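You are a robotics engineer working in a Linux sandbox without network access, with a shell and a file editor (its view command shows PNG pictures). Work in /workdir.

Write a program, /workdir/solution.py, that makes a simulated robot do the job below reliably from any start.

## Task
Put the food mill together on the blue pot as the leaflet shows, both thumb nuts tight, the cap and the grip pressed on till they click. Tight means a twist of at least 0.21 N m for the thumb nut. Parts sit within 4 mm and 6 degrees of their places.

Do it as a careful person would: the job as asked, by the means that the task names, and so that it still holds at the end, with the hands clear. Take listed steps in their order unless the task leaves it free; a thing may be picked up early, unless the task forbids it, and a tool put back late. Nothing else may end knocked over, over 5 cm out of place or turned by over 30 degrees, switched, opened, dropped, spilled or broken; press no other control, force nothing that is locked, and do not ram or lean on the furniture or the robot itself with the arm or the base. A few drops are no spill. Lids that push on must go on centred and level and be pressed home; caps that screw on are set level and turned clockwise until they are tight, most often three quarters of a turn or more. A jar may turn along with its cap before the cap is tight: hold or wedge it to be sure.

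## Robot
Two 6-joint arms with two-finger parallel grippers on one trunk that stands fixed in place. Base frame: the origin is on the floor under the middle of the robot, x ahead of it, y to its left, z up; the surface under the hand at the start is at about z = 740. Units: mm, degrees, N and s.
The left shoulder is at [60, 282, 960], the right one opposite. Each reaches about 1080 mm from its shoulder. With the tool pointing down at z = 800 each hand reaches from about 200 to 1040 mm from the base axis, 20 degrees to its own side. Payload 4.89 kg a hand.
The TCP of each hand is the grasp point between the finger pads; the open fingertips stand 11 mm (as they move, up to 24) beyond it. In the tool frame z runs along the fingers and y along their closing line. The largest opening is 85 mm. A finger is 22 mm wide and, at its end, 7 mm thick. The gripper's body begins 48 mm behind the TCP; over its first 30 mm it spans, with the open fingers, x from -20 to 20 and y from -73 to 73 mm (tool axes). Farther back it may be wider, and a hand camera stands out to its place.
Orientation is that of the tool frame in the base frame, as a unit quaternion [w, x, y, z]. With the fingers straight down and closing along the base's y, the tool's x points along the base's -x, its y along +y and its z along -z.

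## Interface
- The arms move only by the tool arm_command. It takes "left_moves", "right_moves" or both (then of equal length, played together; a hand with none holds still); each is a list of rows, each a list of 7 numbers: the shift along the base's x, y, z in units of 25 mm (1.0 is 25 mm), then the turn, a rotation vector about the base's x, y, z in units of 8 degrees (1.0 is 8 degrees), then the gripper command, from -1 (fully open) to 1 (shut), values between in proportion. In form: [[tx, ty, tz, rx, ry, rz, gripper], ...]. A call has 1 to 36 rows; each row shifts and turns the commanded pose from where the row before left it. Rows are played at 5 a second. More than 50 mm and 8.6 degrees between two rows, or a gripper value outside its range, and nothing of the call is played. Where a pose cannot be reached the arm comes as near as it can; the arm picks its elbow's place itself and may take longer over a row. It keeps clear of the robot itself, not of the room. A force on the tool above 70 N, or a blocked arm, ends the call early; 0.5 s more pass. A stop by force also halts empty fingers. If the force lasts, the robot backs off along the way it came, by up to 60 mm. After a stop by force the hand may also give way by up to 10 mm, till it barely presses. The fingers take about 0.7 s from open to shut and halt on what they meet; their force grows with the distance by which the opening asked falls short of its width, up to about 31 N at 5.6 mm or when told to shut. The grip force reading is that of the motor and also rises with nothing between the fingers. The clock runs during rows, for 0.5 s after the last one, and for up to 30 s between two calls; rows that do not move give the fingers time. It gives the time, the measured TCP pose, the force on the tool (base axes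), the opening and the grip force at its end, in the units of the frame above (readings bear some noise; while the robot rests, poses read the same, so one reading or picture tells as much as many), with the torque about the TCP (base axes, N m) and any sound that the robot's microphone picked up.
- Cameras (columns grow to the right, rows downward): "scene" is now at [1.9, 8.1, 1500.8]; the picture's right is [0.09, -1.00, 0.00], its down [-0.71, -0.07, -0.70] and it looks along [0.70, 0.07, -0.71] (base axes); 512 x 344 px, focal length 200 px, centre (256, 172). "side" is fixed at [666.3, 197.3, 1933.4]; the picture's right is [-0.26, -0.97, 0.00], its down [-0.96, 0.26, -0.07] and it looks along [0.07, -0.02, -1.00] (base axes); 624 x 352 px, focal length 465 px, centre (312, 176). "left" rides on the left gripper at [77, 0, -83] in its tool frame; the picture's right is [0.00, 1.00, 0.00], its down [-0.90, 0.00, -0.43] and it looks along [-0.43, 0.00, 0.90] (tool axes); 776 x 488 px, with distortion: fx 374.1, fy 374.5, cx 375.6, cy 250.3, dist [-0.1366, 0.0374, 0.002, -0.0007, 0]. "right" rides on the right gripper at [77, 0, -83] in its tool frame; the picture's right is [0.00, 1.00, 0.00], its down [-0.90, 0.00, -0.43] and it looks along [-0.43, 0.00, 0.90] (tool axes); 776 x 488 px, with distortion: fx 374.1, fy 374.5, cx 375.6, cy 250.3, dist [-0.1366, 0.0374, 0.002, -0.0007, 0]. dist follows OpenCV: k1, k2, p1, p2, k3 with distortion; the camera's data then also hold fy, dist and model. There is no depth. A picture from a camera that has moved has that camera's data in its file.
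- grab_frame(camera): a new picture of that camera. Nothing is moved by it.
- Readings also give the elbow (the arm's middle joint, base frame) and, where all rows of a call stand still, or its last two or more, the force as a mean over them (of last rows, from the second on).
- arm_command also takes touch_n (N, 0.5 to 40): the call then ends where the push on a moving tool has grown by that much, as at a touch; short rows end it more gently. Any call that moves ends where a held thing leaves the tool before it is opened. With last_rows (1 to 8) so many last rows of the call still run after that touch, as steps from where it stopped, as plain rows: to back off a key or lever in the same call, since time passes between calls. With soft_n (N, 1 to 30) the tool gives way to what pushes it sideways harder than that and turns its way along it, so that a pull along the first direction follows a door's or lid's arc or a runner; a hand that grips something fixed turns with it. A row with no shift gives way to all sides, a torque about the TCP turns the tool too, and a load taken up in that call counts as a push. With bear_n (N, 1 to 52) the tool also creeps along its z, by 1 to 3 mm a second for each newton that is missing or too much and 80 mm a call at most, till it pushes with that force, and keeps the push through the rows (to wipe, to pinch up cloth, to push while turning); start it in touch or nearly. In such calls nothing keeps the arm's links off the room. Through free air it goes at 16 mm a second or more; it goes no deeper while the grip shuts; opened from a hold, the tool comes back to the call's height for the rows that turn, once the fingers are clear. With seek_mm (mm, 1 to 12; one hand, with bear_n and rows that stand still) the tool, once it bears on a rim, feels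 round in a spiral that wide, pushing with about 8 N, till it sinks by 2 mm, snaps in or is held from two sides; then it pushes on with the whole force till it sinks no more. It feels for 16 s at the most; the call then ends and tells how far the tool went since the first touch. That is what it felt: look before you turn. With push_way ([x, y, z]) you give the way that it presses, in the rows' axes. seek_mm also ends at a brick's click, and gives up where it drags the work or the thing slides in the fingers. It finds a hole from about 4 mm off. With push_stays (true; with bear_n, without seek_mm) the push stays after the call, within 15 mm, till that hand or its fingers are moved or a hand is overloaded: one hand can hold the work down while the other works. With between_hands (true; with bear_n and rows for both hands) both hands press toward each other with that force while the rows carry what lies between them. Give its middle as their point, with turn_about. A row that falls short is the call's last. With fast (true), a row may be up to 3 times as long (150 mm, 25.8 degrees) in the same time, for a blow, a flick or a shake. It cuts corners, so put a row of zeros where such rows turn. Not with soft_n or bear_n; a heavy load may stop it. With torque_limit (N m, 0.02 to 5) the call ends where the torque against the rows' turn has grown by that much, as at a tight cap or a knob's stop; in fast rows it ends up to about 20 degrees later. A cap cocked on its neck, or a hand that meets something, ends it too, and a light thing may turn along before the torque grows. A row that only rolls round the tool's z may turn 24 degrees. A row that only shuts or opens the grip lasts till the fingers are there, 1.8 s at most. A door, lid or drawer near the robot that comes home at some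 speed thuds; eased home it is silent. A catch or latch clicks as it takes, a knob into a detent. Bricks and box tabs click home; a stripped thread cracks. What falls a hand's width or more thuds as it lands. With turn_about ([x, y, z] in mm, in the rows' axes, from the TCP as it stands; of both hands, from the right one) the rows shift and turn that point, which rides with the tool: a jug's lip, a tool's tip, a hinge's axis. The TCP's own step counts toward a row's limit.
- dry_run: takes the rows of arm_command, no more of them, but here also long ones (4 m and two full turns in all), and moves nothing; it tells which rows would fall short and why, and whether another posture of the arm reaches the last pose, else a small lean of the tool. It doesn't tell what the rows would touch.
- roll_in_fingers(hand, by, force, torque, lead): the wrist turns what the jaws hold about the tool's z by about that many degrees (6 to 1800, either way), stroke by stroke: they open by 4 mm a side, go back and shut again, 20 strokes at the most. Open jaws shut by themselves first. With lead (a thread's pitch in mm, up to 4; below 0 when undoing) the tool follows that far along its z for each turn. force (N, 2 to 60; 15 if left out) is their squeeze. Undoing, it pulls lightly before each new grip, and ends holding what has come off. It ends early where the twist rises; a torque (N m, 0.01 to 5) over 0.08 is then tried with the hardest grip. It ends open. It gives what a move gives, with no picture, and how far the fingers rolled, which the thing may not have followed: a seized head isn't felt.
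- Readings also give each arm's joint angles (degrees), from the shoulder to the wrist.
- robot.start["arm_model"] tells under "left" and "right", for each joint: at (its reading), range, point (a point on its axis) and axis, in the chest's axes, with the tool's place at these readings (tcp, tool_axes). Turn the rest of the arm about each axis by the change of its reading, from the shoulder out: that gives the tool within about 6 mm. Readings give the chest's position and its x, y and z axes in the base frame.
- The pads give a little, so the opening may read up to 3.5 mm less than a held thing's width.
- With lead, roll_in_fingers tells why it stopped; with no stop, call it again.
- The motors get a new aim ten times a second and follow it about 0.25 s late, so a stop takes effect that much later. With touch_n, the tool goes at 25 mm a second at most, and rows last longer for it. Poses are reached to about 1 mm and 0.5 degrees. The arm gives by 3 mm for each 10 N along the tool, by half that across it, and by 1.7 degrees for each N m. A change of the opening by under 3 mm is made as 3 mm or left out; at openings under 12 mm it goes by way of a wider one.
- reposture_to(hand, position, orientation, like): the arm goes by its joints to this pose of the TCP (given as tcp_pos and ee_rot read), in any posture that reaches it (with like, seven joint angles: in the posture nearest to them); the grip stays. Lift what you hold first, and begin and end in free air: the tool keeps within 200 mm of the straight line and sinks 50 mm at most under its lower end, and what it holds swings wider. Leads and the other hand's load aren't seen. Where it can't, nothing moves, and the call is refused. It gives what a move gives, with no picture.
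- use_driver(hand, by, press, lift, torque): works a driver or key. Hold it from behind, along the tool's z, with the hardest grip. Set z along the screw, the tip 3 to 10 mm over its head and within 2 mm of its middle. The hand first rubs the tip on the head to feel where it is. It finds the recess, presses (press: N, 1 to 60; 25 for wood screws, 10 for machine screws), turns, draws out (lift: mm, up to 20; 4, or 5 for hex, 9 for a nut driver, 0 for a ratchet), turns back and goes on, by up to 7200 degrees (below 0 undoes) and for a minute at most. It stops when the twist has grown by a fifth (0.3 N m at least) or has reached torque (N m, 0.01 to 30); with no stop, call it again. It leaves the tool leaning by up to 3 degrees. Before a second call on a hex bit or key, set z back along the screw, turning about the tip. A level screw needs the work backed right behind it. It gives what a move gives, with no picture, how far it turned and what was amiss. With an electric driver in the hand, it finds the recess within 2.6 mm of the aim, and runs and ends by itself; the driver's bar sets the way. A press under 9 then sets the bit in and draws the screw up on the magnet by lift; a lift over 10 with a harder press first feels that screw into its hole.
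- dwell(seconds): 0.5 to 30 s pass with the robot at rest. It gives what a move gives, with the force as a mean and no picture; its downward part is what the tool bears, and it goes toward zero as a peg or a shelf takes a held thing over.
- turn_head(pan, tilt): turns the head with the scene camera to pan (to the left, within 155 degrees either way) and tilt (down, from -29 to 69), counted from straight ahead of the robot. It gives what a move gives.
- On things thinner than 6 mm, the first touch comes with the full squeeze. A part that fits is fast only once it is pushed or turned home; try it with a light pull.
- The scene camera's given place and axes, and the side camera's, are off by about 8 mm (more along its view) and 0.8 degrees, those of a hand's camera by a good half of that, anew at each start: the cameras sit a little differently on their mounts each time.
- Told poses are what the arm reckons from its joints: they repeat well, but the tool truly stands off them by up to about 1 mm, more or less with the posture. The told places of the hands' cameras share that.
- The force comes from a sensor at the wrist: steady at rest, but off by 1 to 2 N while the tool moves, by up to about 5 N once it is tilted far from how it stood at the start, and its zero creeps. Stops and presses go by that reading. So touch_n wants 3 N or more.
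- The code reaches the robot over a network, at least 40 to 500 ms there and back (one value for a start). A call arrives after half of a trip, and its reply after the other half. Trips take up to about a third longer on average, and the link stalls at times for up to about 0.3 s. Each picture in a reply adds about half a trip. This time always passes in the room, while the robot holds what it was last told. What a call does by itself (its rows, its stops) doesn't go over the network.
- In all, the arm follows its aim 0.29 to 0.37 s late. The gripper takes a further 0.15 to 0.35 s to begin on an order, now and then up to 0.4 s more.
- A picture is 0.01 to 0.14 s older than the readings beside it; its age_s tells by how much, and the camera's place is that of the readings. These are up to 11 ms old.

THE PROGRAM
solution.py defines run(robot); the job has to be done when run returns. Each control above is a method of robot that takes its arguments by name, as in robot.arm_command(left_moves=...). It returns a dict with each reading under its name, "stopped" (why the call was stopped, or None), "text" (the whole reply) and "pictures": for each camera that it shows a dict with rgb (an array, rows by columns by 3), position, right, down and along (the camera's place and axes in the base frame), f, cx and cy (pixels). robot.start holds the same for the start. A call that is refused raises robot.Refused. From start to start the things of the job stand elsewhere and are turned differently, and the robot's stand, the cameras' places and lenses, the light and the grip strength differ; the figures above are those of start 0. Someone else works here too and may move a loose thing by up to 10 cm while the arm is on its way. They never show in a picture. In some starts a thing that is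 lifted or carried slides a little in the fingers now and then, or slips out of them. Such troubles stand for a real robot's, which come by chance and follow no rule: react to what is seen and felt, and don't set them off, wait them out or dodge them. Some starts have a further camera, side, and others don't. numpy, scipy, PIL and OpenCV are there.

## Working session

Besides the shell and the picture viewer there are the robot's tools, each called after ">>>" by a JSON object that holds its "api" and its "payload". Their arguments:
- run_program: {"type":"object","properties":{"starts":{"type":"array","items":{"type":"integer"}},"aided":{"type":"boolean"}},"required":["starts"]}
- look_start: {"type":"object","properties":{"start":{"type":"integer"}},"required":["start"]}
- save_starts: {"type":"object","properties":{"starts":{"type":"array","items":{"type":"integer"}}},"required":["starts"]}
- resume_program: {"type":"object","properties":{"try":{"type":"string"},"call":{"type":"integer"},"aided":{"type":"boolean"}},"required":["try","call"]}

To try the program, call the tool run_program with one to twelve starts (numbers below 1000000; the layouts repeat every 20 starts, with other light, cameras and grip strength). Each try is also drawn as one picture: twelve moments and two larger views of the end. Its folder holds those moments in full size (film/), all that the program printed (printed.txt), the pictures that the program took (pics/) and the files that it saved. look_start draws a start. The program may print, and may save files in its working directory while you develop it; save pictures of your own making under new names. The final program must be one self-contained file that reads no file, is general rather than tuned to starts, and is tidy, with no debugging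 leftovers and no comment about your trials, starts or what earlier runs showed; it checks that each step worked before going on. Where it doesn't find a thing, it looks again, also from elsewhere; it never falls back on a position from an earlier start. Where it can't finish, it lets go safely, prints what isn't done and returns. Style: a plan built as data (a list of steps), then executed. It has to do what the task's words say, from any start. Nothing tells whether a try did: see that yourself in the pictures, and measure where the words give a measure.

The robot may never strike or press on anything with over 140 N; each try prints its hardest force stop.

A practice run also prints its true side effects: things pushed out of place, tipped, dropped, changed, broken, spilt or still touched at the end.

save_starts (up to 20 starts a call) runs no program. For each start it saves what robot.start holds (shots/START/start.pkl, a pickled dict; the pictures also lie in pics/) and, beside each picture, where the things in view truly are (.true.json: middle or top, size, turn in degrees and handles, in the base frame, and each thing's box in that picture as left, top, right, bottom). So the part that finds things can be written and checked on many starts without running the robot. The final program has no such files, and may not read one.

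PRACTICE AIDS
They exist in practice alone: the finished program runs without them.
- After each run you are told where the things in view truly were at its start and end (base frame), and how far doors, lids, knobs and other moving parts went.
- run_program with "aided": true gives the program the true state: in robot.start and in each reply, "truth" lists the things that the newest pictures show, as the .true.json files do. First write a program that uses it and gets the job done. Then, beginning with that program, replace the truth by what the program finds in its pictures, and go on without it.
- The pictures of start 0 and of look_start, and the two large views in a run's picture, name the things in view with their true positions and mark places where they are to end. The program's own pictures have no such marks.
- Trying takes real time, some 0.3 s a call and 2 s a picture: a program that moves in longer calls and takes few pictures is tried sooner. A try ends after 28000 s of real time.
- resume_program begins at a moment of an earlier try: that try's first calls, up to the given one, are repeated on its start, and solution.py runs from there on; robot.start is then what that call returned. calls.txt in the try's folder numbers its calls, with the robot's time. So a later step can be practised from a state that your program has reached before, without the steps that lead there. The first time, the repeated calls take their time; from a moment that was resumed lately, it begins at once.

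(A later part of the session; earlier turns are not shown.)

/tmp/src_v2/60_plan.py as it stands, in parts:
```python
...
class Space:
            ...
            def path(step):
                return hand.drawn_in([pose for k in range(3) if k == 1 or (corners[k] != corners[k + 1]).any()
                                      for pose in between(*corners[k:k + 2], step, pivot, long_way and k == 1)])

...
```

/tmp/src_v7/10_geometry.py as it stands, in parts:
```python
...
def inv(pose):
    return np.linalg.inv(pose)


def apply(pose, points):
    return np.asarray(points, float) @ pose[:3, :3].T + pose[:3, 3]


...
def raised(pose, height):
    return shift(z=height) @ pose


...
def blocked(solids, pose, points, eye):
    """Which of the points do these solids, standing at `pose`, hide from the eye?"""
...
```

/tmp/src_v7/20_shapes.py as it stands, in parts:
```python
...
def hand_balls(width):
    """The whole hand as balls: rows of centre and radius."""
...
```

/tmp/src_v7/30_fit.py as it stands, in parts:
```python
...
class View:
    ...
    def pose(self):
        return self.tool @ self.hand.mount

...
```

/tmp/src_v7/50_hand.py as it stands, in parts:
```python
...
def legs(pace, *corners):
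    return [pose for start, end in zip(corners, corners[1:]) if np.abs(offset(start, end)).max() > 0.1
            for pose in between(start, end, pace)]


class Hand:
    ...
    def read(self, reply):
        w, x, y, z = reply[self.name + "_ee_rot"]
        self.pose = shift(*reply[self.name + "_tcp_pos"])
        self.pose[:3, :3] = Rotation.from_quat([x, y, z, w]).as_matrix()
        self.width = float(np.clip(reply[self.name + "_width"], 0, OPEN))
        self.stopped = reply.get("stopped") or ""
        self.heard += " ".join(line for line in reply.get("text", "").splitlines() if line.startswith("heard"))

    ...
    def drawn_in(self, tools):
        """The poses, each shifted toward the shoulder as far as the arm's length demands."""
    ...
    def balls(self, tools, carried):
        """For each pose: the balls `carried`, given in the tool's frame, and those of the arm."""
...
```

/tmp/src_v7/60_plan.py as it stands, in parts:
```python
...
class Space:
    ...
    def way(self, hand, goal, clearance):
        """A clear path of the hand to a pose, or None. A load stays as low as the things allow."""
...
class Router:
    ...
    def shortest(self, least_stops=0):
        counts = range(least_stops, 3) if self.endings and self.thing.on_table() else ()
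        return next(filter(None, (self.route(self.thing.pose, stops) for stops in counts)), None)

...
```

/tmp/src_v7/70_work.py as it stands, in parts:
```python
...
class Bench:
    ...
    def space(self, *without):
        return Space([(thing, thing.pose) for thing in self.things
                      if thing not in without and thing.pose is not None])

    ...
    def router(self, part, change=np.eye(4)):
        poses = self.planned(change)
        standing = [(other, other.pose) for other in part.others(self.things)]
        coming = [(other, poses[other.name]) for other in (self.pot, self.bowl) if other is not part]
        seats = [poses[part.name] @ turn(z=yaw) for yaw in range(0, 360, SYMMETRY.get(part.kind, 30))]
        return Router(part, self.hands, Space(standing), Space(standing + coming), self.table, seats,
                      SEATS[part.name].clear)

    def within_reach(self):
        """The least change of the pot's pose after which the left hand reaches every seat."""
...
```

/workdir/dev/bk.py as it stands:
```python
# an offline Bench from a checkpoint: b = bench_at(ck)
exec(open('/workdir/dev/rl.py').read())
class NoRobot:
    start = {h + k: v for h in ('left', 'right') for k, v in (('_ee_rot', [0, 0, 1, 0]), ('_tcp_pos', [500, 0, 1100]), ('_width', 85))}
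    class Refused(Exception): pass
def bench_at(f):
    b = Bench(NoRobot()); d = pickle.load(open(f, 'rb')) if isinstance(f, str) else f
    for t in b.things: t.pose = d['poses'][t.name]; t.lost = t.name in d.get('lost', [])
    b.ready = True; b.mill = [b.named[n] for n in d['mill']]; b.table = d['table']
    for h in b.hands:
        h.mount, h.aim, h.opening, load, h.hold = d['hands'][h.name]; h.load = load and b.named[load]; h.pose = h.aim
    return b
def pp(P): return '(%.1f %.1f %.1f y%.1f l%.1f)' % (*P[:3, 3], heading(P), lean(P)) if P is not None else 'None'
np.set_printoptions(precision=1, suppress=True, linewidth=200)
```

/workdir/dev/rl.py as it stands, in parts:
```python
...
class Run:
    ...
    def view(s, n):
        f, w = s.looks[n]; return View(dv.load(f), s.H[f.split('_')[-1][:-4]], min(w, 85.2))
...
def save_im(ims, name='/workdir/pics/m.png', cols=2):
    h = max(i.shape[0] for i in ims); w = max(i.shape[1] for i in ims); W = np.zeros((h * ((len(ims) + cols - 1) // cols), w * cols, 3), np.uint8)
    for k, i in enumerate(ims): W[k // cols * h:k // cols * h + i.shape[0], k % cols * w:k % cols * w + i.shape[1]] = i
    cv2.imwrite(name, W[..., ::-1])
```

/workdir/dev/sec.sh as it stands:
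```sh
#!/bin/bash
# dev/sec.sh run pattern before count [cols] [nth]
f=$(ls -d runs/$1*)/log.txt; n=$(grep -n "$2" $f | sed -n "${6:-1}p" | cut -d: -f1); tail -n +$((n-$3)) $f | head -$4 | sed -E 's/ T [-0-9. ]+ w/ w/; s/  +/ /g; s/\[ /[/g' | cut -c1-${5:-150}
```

>>> {"api": "run_program", "payload": {"starts": [8000,8001,8002,8003,8004,8005,8006,8007,8008,8009,8010,8011], "aided": true}}

```text
start 8000: the program ran to its end; ended at 1694 s after 552 calls; force stops 0; side effects: none; picture: runs/024_start8000/film.png
truly, at the start (base frame, mm): blue enamel pot middle [799.0, 226.0, 783.0], turned -90.0 degrees; food mill bowl middle [873.0, 611.0, 790.0], turned 29.0 degrees; sieve disc middle [830.0, -1.0, 751.0], turned -82.0 degrees; spiral sweeper middle [827.0, -183.0, 798.0], turned -63.0 degrees; coil spring middle [574.0, 88.0, 754.0], turned 18.0 degrees; white collar middle [653.0, 494.0, 746.0], turned -92.0 degrees; cross bar middle [692.0, -80.0, 748.0], turned -82.0 degrees; red crank middle [592.0, -15.0, 758.0], turned 146.0 degrees; thumb nut middle [611.0, 275.0, 748.0], turned 115.0 degrees; thumb nut middle [628.0, 337.0, 748.0], turned -24.0 degrees; wooden grip middle [576.0, -175.0, 755.0], turned 13.0 degrees; red cap middle [558.0, -102.0, 749.0], turned -36.0 degrees
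truly, at the end (base frame, mm): blue enamel pot middle [810.0, 257.0, 783.0], turned -88.0 degrees; food mill bowl middle [763.0, 255.0, 840.0], turned -88.0 degrees; sieve disc middle [808.0, 257.0, 804.0], turned -43.0 degrees; spiral sweeper middle [808.0, 256.0, 854.0], turned -88.0 degrees; coil spring middle [809.0, 257.0, 843.0], turned 49.0 degrees; white collar middle [808.0, 256.0, 863.0], turned 160.0 degrees; cross bar middle [809.0, 256.0, 877.0], turned 92.0 degrees; red crank middle [809.0, 221.0, 902.0], turned -88.0 degrees; thumb nut middle [805.0, 367.0, 888.0], turned 150.0 degrees; thumb nut middle [812.0, 147.0, 888.0], turned -38.0 degrees; wooden grip middle [810.0, 186.0, 917.0], turned -125.0 degrees; red cap middle [808.0, 256.0, 911.0], turned -5.0 degrees
At place sweeper: the left arm falls short.
At place collar: the collar slipped out of the fingers.
At place bar: the bar slipped out of the fingers.
At place bar: the bar has shifted in the fingers.
At place bar: the bowl is not where it was.
At place bar: the bar slipped out of the fingers.
At place bar: the fingers met something at the bar.
At place bar: the bar is not where it was.

start 8001: the program ran to its end; ended at 1413 s after 419 calls; force stops 0; side effects: none; picture: runs/024_start8001/film.png
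truly, at the start (base frame, mm): blue enamel pot middle [808.0, 198.0, 783.0], turned -88.0 degrees; food mill bowl middle [856.0, 571.0, 790.0], turned -172.0 degrees; sieve disc middle [882.0, -73.0, 751.0], turned -142.0 degrees; spiral sweeper middle [865.0, -239.0, 798.0], turned -102.0 degrees; coil spring middle [650.0, 100.0, 754.0], turned -107.0 degrees; white collar middle [596.0, 252.0, 746.0], turned 76.0 degrees; cross bar middle [646.0, -203.0, 748.0], turned -177.0 degrees; red crank middle [602.0, 13.0, 758.0], turned -123.0 degrees; thumb nut middle [690.0, 370.0, 748.0], turned -89.0 degrees; thumb nut middle [664.0, 305.0, 748.0], turned -157.0 degrees; wooden grip middle [547.0, -80.0, 755.0], turned -154.0 degrees; red cap middle [678.0, -4.0, 749.0], turned -143.0 degrees
truly, at the end (base frame, mm): blue enamel pot middle [808.0, 198.0, 783.0], turned -88.0 degrees; food mill bowl middle [763.0, 197.0, 840.0], turned -88.0 degrees; sieve disc middle [808.0, 198.0, 804.0], turned 102.0 degrees; spiral sweeper middle [809.0, 197.0, 854.0], turned -88.0 degrees; coil spring middle [807.0, 197.0, 843.0], turned -106.0 degrees; white collar middle [808.0, 197.0, 863.0], turned 108.0 degrees; cross bar middle [808.0, 198.0, 877.0], turned 92.0 degrees; red crank middle [810.0, 161.0, 902.0], turned -88.0 degrees; thumb nut middle [812.0, 88.0, 888.0], turned 155.0 degrees; thumb nut middle [805.0, 308.0, 888.0], turned -180.0 degrees; wooden grip middle [811.0, 126.0, 916.0], turned -127.0 degrees; red cap middle [809.0, 197.0, 911.0], turned 82.0 degrees
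At place second nut: the second nut slipped out of the fingers.
At place crank: the crank is not where it was.
At place crank: the crank slipped out of the fingers.
At place cap: the cap slipped out of the fingers.

start 8002: the program ran to its end; ended at 570 s after 198 calls; force stops 0; side effects: none; picture: runs/024_start8002/film.png
truly, at the start (base frame, mm): blue enamel pot middle [796.0, 226.0, 783.0], turned -93.0 degrees; food mill bowl middle [849.0, 577.0, 790.0], turned -172.0 degrees; sieve disc middle [901.0, 3.0, 752.0], turned -77.0 degrees; spiral sweeper middle [845.0, -186.0, 798.0], turned 152.0 degrees; coil spring middle [594.0, 436.0, 754.0], turned 138.0 degrees; white collar middle [624.0, 236.0, 746.0], turned -173.0 degrees; cross bar middle [704.0, -50.0, 748.0], turned 83.0 degrees; red crank middle [582.0, -23.0, 758.0], turned -98.0 degrees; thumb nut middle [649.0, 362.0, 748.0], turned 88.0 degrees; thumb nut middle [629.0, 76.0, 748.0], turned -18.0 degrees; wooden grip middle [664.0, -244.0, 754.0], turned -50.0 degrees; red cap middle [636.0, -36.0, 749.0], turned -39.0 degrees
truly, at the end (base frame, mm): blue enamel pot middle [796.0, 226.0, 783.0], turned -93.0 degrees; food mill bowl middle [750.0, 229.0, 840.0], turned -93.0 degrees; sieve disc middle [796.0, 226.0, 804.0], turned -123.0 degrees; spiral sweeper middle [796.0, 225.0, 854.0], turned -94.0 degrees; coil spring middle [815.0, 284.0, 816.0], turned 71.0 degrees; white collar middle [624.0, 161.0, 746.0], turned -173.0 degrees; cross bar middle [704.0, -50.0, 748.0], turned 83.0 degrees; red crank middle [582.0, -23.0, 758.0], turned -98.0 degrees; thumb nut middle [649.0, 362.0, 748.0], turned 88.0 degrees; thumb nut middle [629.0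, 76.0, 748.0], turned -18.0 degrees; wooden grip middle [664.0, -244.0, 754.0], turned -50.0 degrees; red cap middle [636.0, -36.0, 749.0], turned -39.0 degrees
At place disc: the disc slipped out of the fingers.
At place spring: the spring slipped out of the fingers.
At place spring: the fingers missed the spring.
At place spring: the fingers missed the spring.
At place spring: the spring is hemmed in.
At place spring: the spring is hemmed in.
At place spring: the spring is hemmed in.
At place spring: the spring is hemmed in.
At place spring: the spring is hemmed in.
At place spring: the spring is hemmed in.
At place spring: the spring is hemmed in.
FAILED ('place', 'spring') the spring is hemmed in

start 8003: the program ran to its end; ended at 1685 s after 491 calls; force stops 0; side effects: none; picture: runs/024_start8003/film.png
truly, at the start (base frame, mm): blue enamel pot middle [822.0, 210.0, 783.0], turned -93.0 degrees; food mill bowl middle [758.0, 574.0, 790.0], turned 178.0 degrees; sieve disc middle [861.0, -57.0, 752.0], turned -94.0 degrees; spiral sweeper middle [835.0, -268.0, 798.0], turned -139.0 degrees; coil spring middle [609.0, 338.0, 754.0], turned 91.0 degrees; white collar middle [578.0, 147.0, 746.0], turned 108.0 degrees; cross bar middle [705.0, -100.0, 748.0], turned -90.0 degrees; red crank middle [644.0, 165.0, 758.0], turned 109.0 degrees; thumb nut middle [687.0, 320.0, 748.0], turned 27.0 degrees; thumb nut middle [629.0, 267.0, 748.0], turned -38.0 degrees; wooden grip middle [614.0, -132.0, 754.0], turned 164.0 degrees; red cap middle [654.0, -13.0, 749.0], turned 131.0 degrees
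truly, at the end (base frame, mm): blue enamel pot middle [822.0, 209.0, 783.0], turned -93.0 degrees; food mill bowl middle [776.0, 211.0, 840.0], turned -93.0 degrees; sieve disc middle [821.0, 209.0, 804.0], turned -72.0 degrees; spiral sweeper middle [821.0, 209.0, 854.0], turned -93.0 degrees; coil spring middle [821.0, 208.0, 843.0], turned 65.0 degrees; white collar middle [822.0, 208.0, 863.0], turned 110.0 degrees; cross bar middle [821.0, 208.0, 877.0], turned -92.0 degrees; red crank middle [819.0, 173.0, 902.0], turned -93.0 degrees; thumb nut middle [826.0, 319.0, 888.0], turned 4.0 degrees; thumb nut middle [816.0, 99.0, 888.0], turned -59.0 degrees; wooden grip middle [817.0, 138.0, 917.0], turned -57.0 degrees; red cap middle [821.0, 209.0, 911.0], turned 161.0 degrees
At place spring: the spring slipped out of the fingers.
At place bar: the bar slipped out of the fingers.
At place grip: the fingers missed the grip.
At place grip: the grip slipped out of the fingers.
At place cap: the cap slipped out of the fingers.

start 8004: the program ran to its end; ended at 1598 s after 503 calls; force stops 0; side effects: none; picture: runs/024_start8004/film.png
truly, at the start (base frame, mm): blue enamel pot middle [888.0, 183.0, 783.0], turned 86.0 degrees; food mill bowl middle [778.0, 556.0, 790.0], turned 129.0 degrees; sieve disc middle [908.0, -54.0, 751.0], turned -2.0 degrees; spiral sweeper middle [893.0, -197.0, 798.0], turned -97.0 degrees; coil spring middle [735.0, 175.0, 754.0], turned 170.0 degrees; white collar middle [635.0, 158.0, 746.0], turned 180.0 degrees; cross bar middle [694.0, -180.0, 748.0], turned -63.0 degrees; red crank middle [691.0, 54.0, 758.0], turned 87.0 degrees; thumb nut middle [741.0, 260.0, 748.0], turned 81.0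 degrees; thumb nut middle [580.0, -64.0, 748.0], turned -8.0 degrees; wooden grip middle [891.0, -370.0, 755.0], turned -66.0 degrees; red cap middle [623.0, 18.0, 749.0], turned 85.0 degrees
truly, at the end (base frame, mm): blue enamel pot middle [880.0, 196.0, 783.0], turned 77.0 degrees; food mill bowl middle [836.0, 206.0, 840.0], turned -103.0 degrees; sieve disc middle [880.0, 197.0, 804.0], turned 77.0 degrees; spiral sweeper middle [881.0, 197.0, 854.0], turned -101.0 degrees; coil spring middle [881.0, 196.0, 843.0], turned 1.0 degrees; white collar middle [881.0, 196.0, 863.0], turned -155.0 degrees; cross bar middle [881.0, 196.0, 877.0], turned 77.0 degrees; red crank middle [874.0, 162.0, 902.0], turned -101.0 degrees; thumb nut middle [905.0, 303.0, 888.0], turned 107.0 degrees; thumb nut middle [855.0, 89.0, 888.0], turned -9.0 degrees; wooden grip middle [867.0, 127.0, 917.0], turned -163.0 degrees; red cap middle [881.0, 197.0, 911.0], turned 83.0 degrees
At place spring: the fingers met something at the spring.
At place spring: the spring slipped out of the fingers.
At place first nut: the first nut slipped out of the fingers.
At place first nut: the first nut is not where it was.
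At place cap: the cap slipped out of the fingers.

start 8005: the program ran to its end; ended at 1312 s after 382 calls; force stops 0; side effects: none; picture: runs/024_start8005/film.png
truly, at the start (base frame, mm): blue enamel pot middle [850.0, 256.0, 783.0], turned -95.0 degrees; food mill bowl middle [942.0, 645.0, 790.0], turned -126.0 degrees; sieve disc middle [872.0, 11.0, 751.0], turned 18.0 degrees; spiral sweeper middle [889.0, -250.0, 798.0], turned 99.0 degrees; coil spring middle [639.0, 215.0, 754.0], turned -175.0 degrees; white collar middle [709.0, 349.0, 746.0], turned 10.0 degrees; cross bar middle [750.0, -37.0, 748.0], turned -88.0 degrees; red crank middle [657.0, -32.0, 758.0], turned 169.0 degrees; thumb nut middle [653.0, 478.0, 748.0], turned 150.0 degrees; thumb nut middle [658.0, 146.0, 748.0], turned 42.0 degrees; wooden grip middle [606.0, 87.0, 754.0], turned 171.0 degrees; red cap middle [707.0, -214.0, 749.0], turned -108.0 degrees
truly, at the end (base frame, mm): blue enamel pot middle [849.0, 256.0, 783.0], turned -94.0 degrees; food mill bowl middle [804.0, 259.0, 840.0], turned -94.0 degrees; sieve disc middle [849.0, 255.0, 804.0], turned 44.0 degrees; spiral sweeper middle [849.0, 255.0, 854.0], turned -95.0 degrees; coil spring middle [850.0, 254.0, 843.0], turned 150.0 degrees; white collar middle [849.0, 255.0, 863.0], turned -28.0 degrees; cross bar middle [849.0, 254.0, 877.0], turned 85.0 degrees; red crank middle [846.0, 219.0, 902.0], turned -95.0 degrees; thumb nut middle [841.0, 145.0, 888.0], turned 90.0 degrees; thumb nut middle [857.0, 365.0, 888.0], turned 48.0 degrees; wooden grip middle [843.0, 184.0, 917.0], turned -128.0 degrees; red cap middle [849.0, 255.0, 911.0], turned -134.0 degrees
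At place sweeper: the sweeper slipped out of the fingers.
At place crank: the crank slipped out of the fingers.
At place cap: the cap slipped out of the fingers.

start 8006: the program ran to its end; ended at 990 s after 315 calls; force stops 0; side effects: none; picture: runs/024_start8006/film.png
truly, at the start (base frame, mm): blue enamel pot middle [867.0, 147.0, 783.0], turned -78.0 degrees; food mill bowl middle [940.0, 512.0, 790.0], turned -174.0 degrees; sieve disc middle [904.0, -154.0, 751.0], turned 61.0 degrees; spiral sweeper middle [923.0, -344.0, 798.0], turned 35.0 degrees; coil spring middle [718.0, 100.0, 754.0], turned -50.0 degrees; white collar middle [704.0, -3.0, 746.0], turned -94.0 degrees; cross bar middle [774.0, -157.0, 748.0], turned -88.0 degrees; red crank middle [682.0, -114.0, 758.0], turned -9.0 degrees; thumb nut middle [648.0, 134.0, 748.0], turned -83.0 degrees; thumb nut middle [630.0, 68.0, 748.0], turned 98.0 degrees; wooden grip middle [737.0, -324.0, 754.0], turned -118.0 degrees; red cap middle [622.0, 348.0, 749.0], turned -47.0 degrees
truly, at the end (base frame, mm): blue enamel pot middle [846.0, 157.0, 783.0], turned -88.0 degrees; food mill bowl middle [799.0, 154.0, 840.0], turned -89.0 degrees; sieve disc middle [845.0, 155.0, 804.0], turned 122.0 degrees; spiral sweeper middle [845.0, 155.0, 854.0], turned -89.0 degrees; coil spring middle [844.0, 155.0, 843.0], turned -126.0 degrees; white collar middle [845.0, 155.0, 863.0], turned -93.0 degrees; cross bar middle [845.0, 156.0, 877.0], turned -89.0 degrees; red crank middle [682.0, -114.0, 758.0], turned -9.0 degrees; thumb nut middle [809.0, 195.0, 821.0], turned 114.0 degrees; thumb nut middle [842.0, 265.0, 888.0], turned 81.0 degrees; wooden grip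 middle [737.0, -324.0, 754.0], turned -118.0 degrees; red cap middle [622.0, 348.0, 749.0], turned -47.0 degrees
At place bowl: the bowl slipped out of the fingers.
At place disc: the disc slipped out of the fingers.
At place spring: the fingers met something at the spring.
At place bar: the bar slipped out of the fingers.
At place second nut: the second nut slipped out of the fingers.
At place second nut: the second nut is hemmed in.
At place second nut: the second nut is hemmed in.
At place second nut: the second nut is hemmed in.
At place second nut: the second nut is hemmed in.
At place second nut: the second nut is hemmed in.
At place second nut: the second nut is hemmed in.
At place second nut: the second nut is hemmed in.
At place second nut: the second nut is hemmed in.
At place second nut: the second nut is hemmed in.
FAILED ('place', 'second nut') the second nut is hemmed in

start 8007: the program ran to its end; ended at 1678 s after 456 calls; force stops 0; side effects: none; picture: runs/024_start8007/film.png
truly, at the start (base frame, mm): blue enamel pot middle [791.0, 257.0, 783.0], turned -90.0 degrees; food mill bowl middle [893.0, 602.0, 790.0], turned -41.0 degrees; sieve disc middle [807.0, 39.0, 752.0], turned -93.0 degrees; spiral sweeper middle [814.0, -201.0, 798.0], turned 11.0 degrees; coil spring middle [666.0, 290.0, 754.0], turned 180.0 degrees; white collar middle [641.0, 346.0, 746.0], turned 15.0 degrees; cross bar middle [686.0, -48.0, 748.0], turned -101.0 degrees; red crank middle [593.0, -136.0, 758.0], turned 90.0 degrees; thumb nut middle [604.0, 257.0, 748.0], turned 101.0 degrees; thumb nut middle [588.0, -33.0, 748.0], turned 157.0 degrees; wooden grip middle [645.0, 143.0, 754.0], turned -166.0 degrees; red cap middle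 [781.0, -100.0, 749.0], turned 16.0 degrees
truly, at the end (base frame, mm): blue enamel pot middle [791.0, 256.0, 783.0], turned -90.0 degrees; food mill bowl middle [745.0, 256.0, 840.0], turned -90.0 degrees; sieve disc middle [790.0, 256.0, 804.0], turned -62.0 degrees; spiral sweeper middle [790.0, 255.0, 854.0], turned -90.0 degrees; coil spring middle [791.0, 255.0, 843.0], turned 22.0 degrees; white collar middle [790.0, 255.0, 863.0], turned -16.0 degrees; cross bar middle [791.0, 255.0, 877.0], turned -90.0 degrees; red crank middle [790.0, 220.0, 902.0], turned -90.0 degrees; thumb nut middle [790.0, 366.0, 888.0], turned -134.0 degrees; thumb nut middle [791.0, 146.0, 888.0], turned 168.0 degrees; wooden grip middle [791.0, 184.0, 917.0], turned -126.0 degrees; red cap middle [790.0, 255.0, 911.0], turned 48.0 degrees
At make_room: the first nut slipped out of the fingers.
At place bowl: the bowl slipped out of the fingers.
At place spring: the spring slipped out of the fingers.
At place cap: the fingers missed the cap.

start 8008: the program ran to its end; ended at 1003 s after 424 calls; force stops 0; side effects: none; picture: runs/024_start8008/film.png
truly, at the start (base frame, mm): blue enamel pot middle [908.0, 145.0, 783.0], turned -91.0 degrees; food mill bowl middle [913.0, 504.0, 790.0], turned 55.0 degrees; sieve disc middle [1003.0, -78.0, 752.0], turned -90.0 degrees; spiral sweeper middle [976.0, -235.0, 798.0], turned 65.0 degrees; coil spring middle [700.0, 159.0, 754.0], turned -97.0 degrees; white collar middle [778.0, 184.0, 746.0], turned 125.0 degrees; cross bar middle [737.0, -95.0, 748.0], turned -80.0 degrees; red crank middle [660.0, 86.0, 758.0], turned 92.0 degrees; thumb nut middle [736.0, 251.0, 748.0], turned -117.0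 degrees; thumb nut middle [655.0, -109.0, 748.0], turned -2.0 degrees; wooden grip middle [758.0, 63.0, 754.0], turned -109.0 degrees; red cap middle [832.0, -147.0, 749.0], turned 51.0 degrees
truly, at the end (base frame, mm): blue enamel pot middle [858.0, 455.0, 783.0], turned 150.0 degrees; food mill bowl middle [944.0, 596.0, 790.0], turned 39.0 degrees; sieve disc middle [746.0, 338.0, 752.0], turned -67.0 degrees; spiral sweeper middle [976.0, -235.0, 798.0], turned 65.0 degrees; coil spring middle [700.0, 159.0, 754.0], turned -97.0 degrees; white collar middle [828.0, -41.0, 746.0], turned 125.0 degrees; cross bar middle [737.0, -95.0, 748.0], turned -80.0 degrees; red crank middle [660.0, 86.0, 758.0], turned 92.0 degrees; thumb nut middle [708.0, 477.0, 748.0], turned -119.0 degrees; thumb nut middle [655.0, -109.0, 748.0], turned -2.0 degrees; wooden grip middle [752.0, 76.0, 763.0], turned -177.0 degrees; red cap middle [832.0, -147.0, 749.0], turned 51.0 degrees
At make_room: the disc slipped out of the fingers.
At make_room: the pot is not where it was.
At make_room: the pot is nowhere to be seen.
At make_room: the pot is nowhere to be seen.
At make_room: the pot is nowhere to be seen.
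At make_room: the pot is nowhere to be seen.
At make_room: the pot is nowhere to be seen.
At make_room: the pot is nowhere to be seen.
At make_room: the pot is nowhere to be seen.
At make_room: the pot is nowhere to be seen.
FAILED ('make_room',) the pot is nowhere to be seen

start 8009: the program ran to its end; ended at 1610 s after 446 calls; force stops 0; side effects: none; picture: runs/024_start8009/film.png
truly, at the start (base frame, mm): blue enamel pot middle [796.0, 279.0, 783.0], turned -86.0 degrees; food mill bowl middle [852.0, 630.0, 790.0], turned 42.0 degrees; sieve disc middle [821.0, 59.0, 752.0], turned -92.0 degrees; spiral sweeper middle [828.0, -212.0, 798.0], turned -75.0 degrees; coil spring middle [680.0, 108.0, 754.0], turned -162.0 degrees; white collar middle [641.0, 248.0, 746.0], turned 56.0 degrees; cross bar middle [591.0, -61.0, 748.0], turned 94.0 degrees; red crank middle [789.0, -54.0, 758.0], turned 152.0 degrees; thumb nut middle [648.0, 320.0, 748.0], turned -154.0 degrees; thumb nut middle [660.0, 159.0, 748.0], turned -166.0 degrees; wooden grip middle [928.0, -43.0, 755.0], turned 34.0 degrees; red cap middle [585.0, 314.0, 749.0], turned -19.0 degrees
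truly, at the end (base frame, mm): blue enamel pot middle [795.0, 279.0, 783.0], turned -87.0 degrees; food mill bowl middle [750.0, 277.0, 840.0], turned -87.0 degrees; sieve disc middle [795.0, 279.0, 804.0], turned -87.0 degrees; spiral sweeper middle [795.0, 280.0, 854.0], turned -87.0 degrees; coil spring middle [795.0, 279.0, 843.0], turned -128.0 degrees; white collar middle [795.0, 280.0, 863.0], turned -34.0 degrees; cross bar middle [796.0, 279.0, 877.0], turned 93.0 degrees; red crank middle [797.0, 244.0, 902.0], turned -87.0 degrees; thumb nut middle [790.0, 389.0, 888.0], turned -114.0 degrees; thumb nut middle [801.0, 169.0, 888.0], turned 174.0 degrees; wooden grip middle [799.0, 209.0, 916.0], turned -155.0 degrees; red cap middle [795.0, 280.0, 911.0], turned 45.0 degrees
At place sweeper: the right arm falls short.
At place collar: the fingers missed the collar.
At place collar: the collar slipped out of the fingers.
At place grip: the grip slipped out of the fingers.

start 8010: the program ran to its end; ended at 1549 s after 411 calls; force stops 0; side effects: none; picture: runs/024_start8010/film.png
truly, at the start (base frame, mm): blue enamel pot middle [833.0, 249.0, 783.0], turned -88.0 degrees; food mill bowl middle [747.0, 614.0, 790.0], turned 115.0 degrees; sieve disc middle [768.0, 19.0, 751.0], turned -94.0 degrees; spiral sweeper middle [857.0, -229.0, 798.0], turned -114.0 degrees; coil spring middle [675.0, 269.0, 754.0], turned 149.0 degrees; white collar middle [582.0, 298.0, 746.0], turned -141.0 degrees; cross bar middle [664.0, -12.0, 748.0], turned -88.0 degrees; red crank middle [617.0, 9.0, 758.0], turned -94.0 degrees; thumb nut middle [588.0, 376.0, 748.0], turned 162.0 degrees; thumb nut middle [526.0, -42.0, 748.0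], turned 83.0 degrees; wooden grip middle [601.0, -184.0, 754.0], turned -176.0 degrees; red cap middle [579.0, 177.0, 749.0], turned 3.0 degrees
truly, at the end (base frame, mm): blue enamel pot middle [831.0, 242.0, 783.0], turned -87.0 degrees; food mill bowl middle [786.0, 239.0, 840.0], turned -87.0 degrees; sieve disc middle [831.0, 241.0, 804.0], turned -70.0 degrees; spiral sweeper middle [831.0, 241.0, 854.0], turned -86.0 degrees; coil spring middle [831.0, 241.0, 843.0], turned 162.0 degrees; white collar middle [831.0, 242.0, 863.0], turned -137.0 degrees; cross bar middle [831.0, 241.0, 877.0], turned -87.0 degrees; red crank middle [834.0, 206.0, 902.0], turned -85.0 degrees; thumb nut middle [838.0, 132.0, 888.0], turned 115.0 degrees; thumb nut middle [825.0, 352.0, 888.0], turned 94.0 degrees; wooden grip middle [837.0, 171.0, 916.0], turned -172.0 degrees; red cap middle [831.0, 242.0, 911.0], turned 7.0 degrees
At place disc: the disc slipped out of the fingers.
At place sweeper: the sweeper slipped out of the fingers.
At place sweeper: the disc is not where it was.
At place sweeper: the sweeper does not go on.
At place bar: the bar slipped out of the fingers.

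start 8011: the program ran to its end; ended at 1316 s after 412 calls; force stops 0; side effects: none; picture: runs/024_start8011/film.png
truly, at the start (base frame, mm): blue enamel pot middle [854.0, 322.0, 783.0], turned -89.0 degrees; food mill bowl middle [859.0, 696.0, 790.0], turned -164.0 degrees; sieve disc middle [911.0, 63.0, 752.0], turned -102.0 degrees; spiral sweeper middle [900.0, -140.0, 798.0], turned 59.0 degrees; coil spring middle [710.0, 293.0, 754.0], turned -145.0 degrees; white collar middle [682.0, 363.0, 746.0], turned 119.0 degrees; cross bar middle [759.0, 36.0, 748.0], turned -79.0 degrees; red crank middle [734.0, -183.0, 758.0], turned -103.0 degrees; thumb nut middle [677.0, 69.0, 748.0], turned 124.0 degrees; thumb nut middle [609.0, 233.0, 748.0], turned -180.0 degrees; wooden grip middle [666.0, 157.0, 755.0], turned -168.0 degrees; red cap middle [612.0, 419.0, 749.0], turned -104.0 degrees
truly, at the end (base frame, mm): blue enamel pot middle [853.0, 322.0, 783.0], turned -88.0 degrees; food mill bowl middle [807.0, 321.0, 840.0], turned -88.0 degrees; sieve disc middle [852.0, 322.0, 804.0], turned -128.0 degrees; spiral sweeper middle [852.0, 322.0, 854.0], turned -88.0 degrees; coil spring middle [851.0, 322.0, 843.0], turned 153.0 degrees; white collar middle [852.0, 322.0, 863.0], turned 176.0 degrees; cross bar middle [853.0, 321.0, 877.0], turned 92.0 degrees; red crank middle [854.0, 286.0, 902.0], turned -88.0 degrees; thumb nut middle [856.0, 212.0, 888.0], turned 109.0 degrees; thumb nut middle [849.0, 432.0, 888.0], turned -161.0 degrees; wooden grip middle [855.0, 251.0, 917.0], turned -65.0 degrees; red cap middle [852.0, 322.0, 911.0], turned -102.0 degrees
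At make_room: the collar slipped out of the fingers.
At place bowl: the bowl slipped out of the fingers.
At place disc: the disc slipped out of the fingers.
```

```bash
cd /workdir; dev/sec.sh 024_start8008 "INJECTED" 2 200 140 | grep -vE "^ (fit|tint)" | head -75
```

```text
== set_down 
24 t74 r 7 [-33 55 106] -> [958.9 -22.4 876.4] F [1.9 -1.6 -1.3] w 11.9 
== INJECTED drop of disc table (969.0 -21.3 846.0 y5.9 l0.0)
25 t77 r 4 [0 0 0] -> [958.9 -22.6 876.3] F [2. -1.8 -0.3] w 36.7 
26 t79 r 4 [0 0 0] -> [958.9 -22.5 876.3] F [2. -1.6 -0.5] w 0.0 
== SETBACK in set_down : the disc slipped out of the fingers
== recover 
27 t81 r 5 [-49 -5 49] -> [910. -27.7 925.5] F [2.6 -1.4 -0.2] w 0.0 
== make_room 
== look_for disc 
28 t85 r 14 [-65 -29 74] -> [844.9 -55.9 1000.1] F [0.5 0.3 0.4] w 85.3 
29 look right disc[950.0, 0.0, 752.0] y-81.0 t0
30 t88 r 9 [0 0 0] -> [844.6 -57. 1000.2] F [0.7 0.2 0.3] w 85.3 
31 look right disc[950.0, 0.0, 752.0] y-81.0 t0
32 t90 r 9 [0 0 0] -> [844.5 -56.9 999.7] F [0.3 0.2 0.3] w 85.3 
33 look right disc[950.0, 0.0, 752.0] y-81.0 t0
 sightings 0.86(949.0 -0.1 740.0 y-0.7 l0.0) 0.05(1043.2 -72.3 740.0 y0.0 l0.0) 0.05(1037.5 80.2 740.0 y-0.0 l0.0)
== examine disc 
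34 t97 r 20 [-19 74 -50] -> [825.8 16.6 948.8] F [0. 0. 0.6] w 85.3 
35 look right disc[950.0, 0.0, 752.0] y-81.0 t0
36 t100 r 11 [17 -32 1] -> [843.2 -14.6 949.5] F [0. -0.1 -0.1] w 85.3 
37 look right disc[950.0, 0.0, 752.0] y-81.0 t0
38 t104 r 12 [27 -59 0] -> [870.1 -73. 949.4] F [0.3 0.3 0.3] w 85.3 
39 look right disc[950.0, 0.0, 752.0] y-81.0 t0
 examine 0.85(949.2 -0.3 740.0 y-0.8 l0.0) of 0.85(949.2 -0.3 740.0 y-0.8 l0.0)
== found {'disc': '(949.2 -0.3 740.0 y-0.8 l0.0)'} cpu 2
== put_aside disc 
== take disc tilt 45
== reach_for disc tilt 45
40 t114 r 34 [36 32 -130] -> [906.3 -41.5 819.4] F [1. -0.5 -0.1] w 32.4 
41 look right disc[950.0, 0.0, 752.0] y-81.0 t0
42 t115 r 1 [8 8 -11] -> [913.1 -34. 808.2] F [0.7 -0.5 0.2] w 32.4 
43 t118 r 12 [29 28 -38] touch_n=6 -> [942.3 -6.5 769.5] F [0.7 -0.4 0.3] w 32.4 
44 t120 r 3 [0 0 0] -> [942.5 -5.9 769.8] F [0.9 0. 0.2] w 11.9 
== set_down 
45 t128 r 29 [-196 346 22] -> [745.5 339.7 795.3] F [-2.5 -3.6 5.2] w 11.5 
46 t129 r 4 [0 0 -15] touch_n=5 -> [745.4 340.1 778.5] F [-2.9 -3. 2.7] w 11.5 
47 t131 r 8 [0 0 -12] touch_n=4 -> [745.7 340.6 775.1] F [0.1 1.1 -0.5] w 11.5 row 4: TOUCH
48 t132 r 3 [0 0 0] -> [746.7 339.5 775.1] F [0. 1.7 0.3] w 30.2 
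49 t134 r 5 [-13 -48 50] -> [734.2 292.4 824.3] F [0. 1. 0.5] w 30.2 
== put_aside collar 
== take collar tilt 0
== reach_for collar tilt 0
50 t145 r 36 [-210 -726 276] -> [525. -433.9 1100.3] F [0. 1.2 0.1] w 30.2 
51 t147 r 6 [-54 -187 0] -> [471. -620.8 1100.4] F [0.4 0. 0.2] w 30.2 
52 t154 l 31 [307 -437 -264] -> [777. 183. 837.2] F [-0.3 0.9 0.1] w 48.2 
 MOVED pot [908. 145. 783.] [851. 439. 783.] t 0
 MOVED bowl [913. 504. 790.] [930. 581. 790.] t 0
53 look left collar[778.0, 184.0, 746.0] y125.0 t0
54 t156 l 1 [0 0 -16] -> [777.2 182.8 821.7] F [-0.2 0.4 -0.8] w 48.2 
55 t159 l 12 [-1 1 -55] touch_n=6 -> [776.2 183.6 766.4] F [0.3 0.6 0.3] w 48.2 
56 t161 l 3 [0 0 0] -> [776.3 183.6 766.4] F [0.1 0.5 -0.4] w 28.1 
== set_down 
57 t166 l 19 [51 -225 22] -> [826.8 -40.9 788.1] F [-0.2 1.1 0.3] w 28.1 
58 t167 l 4 [0 0 -15] touch_n=5 -> [826.8 -40.8 773.5] F [-1. 0.8 -0.2] w 28.1 
59 t170 l 8 [0 0 -12] touch_n=4 -> [826.4 -40.8 766.2] F [-1.8 0.8 0.8] w 28.1 row 8: TOUCH
60 t172 l 3 [0 0 0] -> [826.4 -40.8 766.3] F [-1. 0.6 -0.6] w 45.7 
61 t173 l 5 [0 0 70] -> [826.8 -41. 835.8] F [-0.5 1.4 -1.1] w 46.1 
== put_aside first nut 
== take first nut tilt 0
== reach_for first nut tilt 0
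62 t178 l 13 [-92 291 0] -> [734. 250. 836.4] F [-0.3 0.2 0.5] w 49.7 
63 look left nut[736.0, 251.0, 748.0] y-117.0 t0 nut[655.0, -109.0, 748.0] y-2.0 t0
64 t180 l 1 [2 0 -16] -> [736.1 249.9 820.8] F [-0.2 1.3 0. ] w 49.7 
65 t183 l 12 [-1 0 -55] touch_n=6 -> [735.1 250.1 765. ] F [0. 0.9 0.4] w 49.7 
66 t185 l 3 [0 0 0] -> [735.1 250.2 765.2] F [-0.4 1.1 0.7] w 29.9 
== set_down 
67 t188 l 13 [-25 226 22] -> [709.4 476.2 787.6] F [-2.1 -1.6 1.5] w 29.9 
68 t190 l 4 [0 0 -15] touch_n=5 -> [709.9 475.9 772.5] F [-0.8 0. -0.2] w 29.9 
69 t192 l 8 [0 0 -12] touch_n=4 -> [710. 475.7 768.4] F [-1.7 0.8 -0.1] w 29.9 row 5: TOUCH
70 t194 l 3 [0 0 0] -> [709.4 475.8 768.3] F [-3.8 0.9 -0.3] w 48.2 
71 t195 l 5 [0 0 70] -> [710.1 475.6 837.7] F [-0.6 0.7 -0.1] w 48.2 
== put_aside grip 
== take grip tilt 45
== reach_for grip tilt 45
```

View /workdir/runs/024_start8008/film.png

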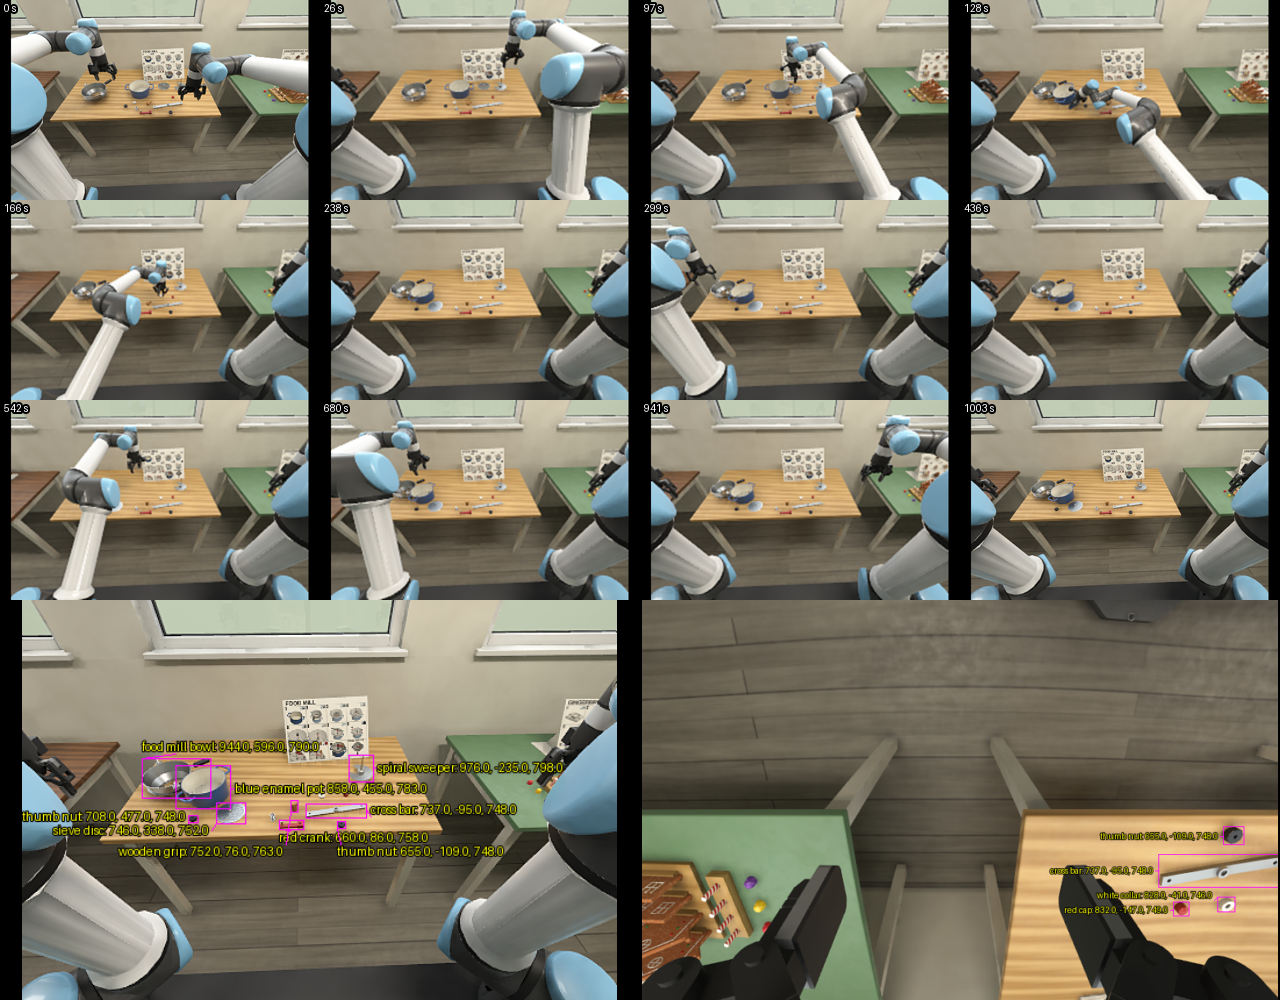

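```bash
cd /workdir; export OMP_NUM_THREADS=1 OPENBLAS_NUM_THREADS=1; python3 - <<'EOF'
exec(open('/workdir/dev/bk.py').read())
d='/workdir/runs/024_start8008'; print(sorted(os.path.basename(f) for f in glob.glob(d+'/ck_put_asidedisc*')))
b=bench_at(d+'/ck_put_asidedisc_39.pkl'); t=b.named['disc']; r=b.router(t,b.within_reach()).shortest(1)[0]; h=r.hand
h.aim=t.pose@r.grasp.tool; h.load=t; h.hold=inv(r.grasp.tool); h.width=12; h.opening=0
sp=b.space(t); path=sp.way(h,h.drawn_in(raised(r.goal@r.grasp.tool,22)),22)
print('disc points hidden from above by the pot:',blocked(b.pot.solids,b.pot.pose,apply(t.pose,t.cloud),np.array([949,0,1e5])).sum())
for p in legs(6,h.aim,*path[:9]): print(pp(p@h.hold),'%.1f'%sp.tree.query(apply(p@h.hold,t.cloud))[0].min(),end=' | ')
EOF
echo; for s in 8000 8009; do dev/sec.sh 024_start$s "falls short" 4 8 260; done;  for s in 8004 8006; do dev/sec.sh 024_start$s "met something at the spring" 7 12 170 | grep -v tint; done
```

```text
['ck_put_asidedisc_18.pkl', 'ck_put_asidedisc_39.pkl']
disc points hidden from above by the pot: 57
(949.2 -0.3 744.1 y-0.8 l0.0) 3.7 | (949.2 -0.3 748.3 y-0.8 l0.0) 3.6 | (949.2 -0.3 752.4 y-0.8 l0.0) 3.6 | (949.2 -0.3 756.6 y-0.8 l0.0) 3.6 | (949.2 -0.3 760.7 y-0.8 l0.0) 3.5 | (949.2 -0.3 764.9 y-0.8 l0.0) 3.5 | (949.2 -0.3 769.0 y-0.8 l0.0) 3.5 | (949.2 -0.3 773.2 y-0.8 l0.0) 3.3 | (949.2 -0.3 777.3 y-0.8 l0.0) 3.3 | (949.2 -0.3 781.5 y-0.8 l0.0) 3.4 | (949.2 -0.3 785.6 y-0.8 l0.0) 3.2 | (949.2 -0.3 789.8 y-0.8 l0.0) 3.2 | (949.2 -0.3 793.9 y-0.8 l0.0) 3.4 | (949.2 -0.3 798.1 y-0.8 l0.0) 3.1 | (949.2 -0.3 802.2 y-0.8 l0.0) 3.0 | (949.2 -0.3 806.4 y-0.8 l0.0) 0.5 | (949.2 -0.3 810.5 y-0.8 l0.0) 0.2 | (949.2 -0.3 814.7 y-0.8 l0.0) 0.3 | (949.2 -0.3 818.8 y-0.8 l0.0) 1.3 | (949.2 -0.3 823.0 y-0.8 l0.0) 3.0 | (949.2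 -0.3 827.1 y-0.8 l0.0) 3.6 | (949.2 -0.3 831.3 y-0.8 l0.0) 6.9 | (949.2 -0.3 835.4 y-0.8 l0.0) 10.8 | (949.2 -0.3 839.6 y-0.8 l0.0) 14.8 | (949.2 -0.3 843.7 y-0.8 l0.0) 18.9 | (949.2 -0.3 847.9 y-0.8 l0.0) 23.0 | (949.2 -0.3 852.0 y-0.8 l0.0) 27.2 | 
78 t222 l 16 [-3 201 178] -> [798.5 141.2 1000.5] F [-0.2 0.2 -1.7] w 9.7 
== INJECTED drop of sweeper mill (797.8 141.3 918.0 y-64.3 l0.0)
79 t224 l 4 [0 0 0] -> [798.4 141.4 1000.6] F [-0.7 0.9 1. ] w 35.1 
80 t226 l 4 [0 0 0] -> [798.4 141.3 1001.9] F [-0.6 0.8 3.3] w 6.8 
== SETBACK in place : the left arm falls short
== recover 
== set_down 
81 t232 l 17 [2 -201 -125] -> [801.2 -60. 875.2] F [-0.8 0.4 -1.9] w 6.8 
87 t257 r 5 [0 0 13] -> [794. -194.7 856.4] F [-0.4 0.3 -1.2] w 9.6 
== INJECTED drop of sweeper table (766.4 -172.4 782.6 y-27.1 l25.1)
88 t260 r 4 [0 0 0] -> [793.9 -194.2 856.9] F [-0.8 1.1 0.4] w 34.9 
89 t262 r 4 [0 0 0] -> [795.3 -196.1 861.3] F [1.3 -2.3 8.6] w 11.5 
== SETBACK in set_down : the right arm falls short
== recover 
== set_down 
90 t267 r 15 [32 -15 16] -> [826.4 -209.9 872.8] F [-0.2 -0.5 -2.2] w 6.7 
== reach_for spring tilt 0
125 t327 l 12 [-103 11 -149] -> [734.9 149.5 851.3] F [-0.7 0.1 -0.1] w 38.8 
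126 look left spring[736.0, 150.0, 754.0] y169.0 t0
 fit spring (735.5 148.8 740.0 y0.0 l0.0) moved [-0.1 -0.3 0. 0. 0. 0. ] sup 0.70
127 t328 l 1 [0 0 -15] -> [734.3 149.1 835.7] F [-0.8 0. -0.1] w 38.8 
128 t332 l 11 [1 0 -55] touch_n=6 -> [735.9 149.1 786.1] F [-0.6 -0.3 1.5] w 38.8 row 11: TOUCH
== SETBACK in reach_for : the fingers met something at the spring
== recover 
129 t333 l 5 [0 0 70] -> [735.6 149. 855.3] F [-0.6 -0.1 -0.5] w 38.8 
== place spring 
== take spring tilt 0
== reach_for spring tilt 0
175 t466 l 11 [-88 -26 -149] -> [716.9 73.7 852. ] F [-0.1 0.3 0.2] w 39.3 
176 look left spring[719.0, 74.0, 754.0] y-49.0 t0
 fit spring (719.1 73.4 740.0 y-0.0 l0.0) moved [1.6 -1. 0. 0. 0. -0. ] sup 0.66
177 t467 l 1 [2 -1 -15] -> [718.3 73.7 836. ] F [0. 0.3 0.5] w 39.3 
178 t470 l 12 [1 0 -55] touch_n=6 -> [719.9 73.6 785.2] F [0.1 0.1 0.3] w 39.3 row 12: TOUCH
== SETBACK in reach_for : the fingers met something at the spring
== recover 
179 t472 l 5 [0 0 70] -> [719.1 73.2 855.5] F [0.4 0.1 -0.1] w 39.3 
== place spring 
== take spring tilt 0
```

```bash
cd /workdir; export OMP_NUM_THREADS=1 OPENBLAS_NUM_THREADS=1; python3 - <<'EOF'
exec(open('/workdir/dev/bk.py').read())
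ims=[]
for s,n in ((8004,126),(8006,176)):
    R=Run('runs/024_start%d'%s); ck=[f for f in R.cks if int(f.split('_')[-1][:-4])<=n][-1]; b=bench_at(ck); v=R.view(n); h=b.left
    tool=v.tool.copy(); tool[2,3]=786; print(s,os.path.basename(ck),pp(tool),'bowl',pp(b.bowl.pose))
    c,r=h.balls([tool],hand_balls(39)); c=c[0]
    for t in b.things:
        if t.name!='spring':
            d=cKDTree(apply(t.pose,t.cloud)).query(c)[0]-r; k=d.argmin()
            if d[k]<25: print('  ',t.name,'%.1f'%d[k],'ball',apply(inv(tool),c[k]),r[k])
    ims.append(v.image.clip(0,255).astype(np.uint8))
    print([ (t['name'][-6:],t['centre'],t['tilt']) for t in R.truth[n] if 'bowl' in t['name'] or 'pot' in t['name']]); m=min(k for k in R.truth if k>n); print([ (t['name'][-6:],t['centre'],t['tilt']) for t in R.truth[m] if 'bowl' in t['name'] or 'pot' in t['name'] or 'spring' in t['name']])
save_im(ims)
EOF
grep -c "met something" runs/0{19,20,21,23}_*/log.txt | grep -v ":0"; dev/sec.sh 024_start8004 "met something at the spring" -5 10 170 | grep -v tint
```

```text
8004 ck_placespring_124.pkl (735.9 149.2 786.0 y-150.1 l179.7) bowl (881.0 195.6 788.4 y-102.6 l0.0)
   bowl 11.4 ball [  0.   57.1 -74.9] 12.0
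[('el pot', [880.0, 196.0, 783.0], 0), ('l bowl', [836.0, 207.0, 840.0], 0)]
[('el pot', [880.0, 196.0, 783.0], 0), ('l bowl', [836.0, 207.0, 840.0], 0), ('spring', [736.0, 150.0, 754.0], 0)]
8006 ck_placespring_174.pkl (717.5 74.0 786.0 y-135.0 l179.8) bowl (846.6 156.1 788.4 y-87.6 l0.0)
   bowl 11.5 ball [  0.   57.1 -74.9] 12.0
[('el pot', [846.0, 157.0, 783.0], 0), ('l bowl', [801.0, 154.0, 840.0], 0)]
[('el pot', [846.0, 157.0, 783.0], 0), ('l bowl', [801.0, 154.0, 840.0], 0), ('spring', [719.0, 74.0, 754.0], 0)]
runs/019_start3016/log.txt:1dev/sec.sh: line 3: n--5: arithmetic syntax error in expression (error token is "5")
```

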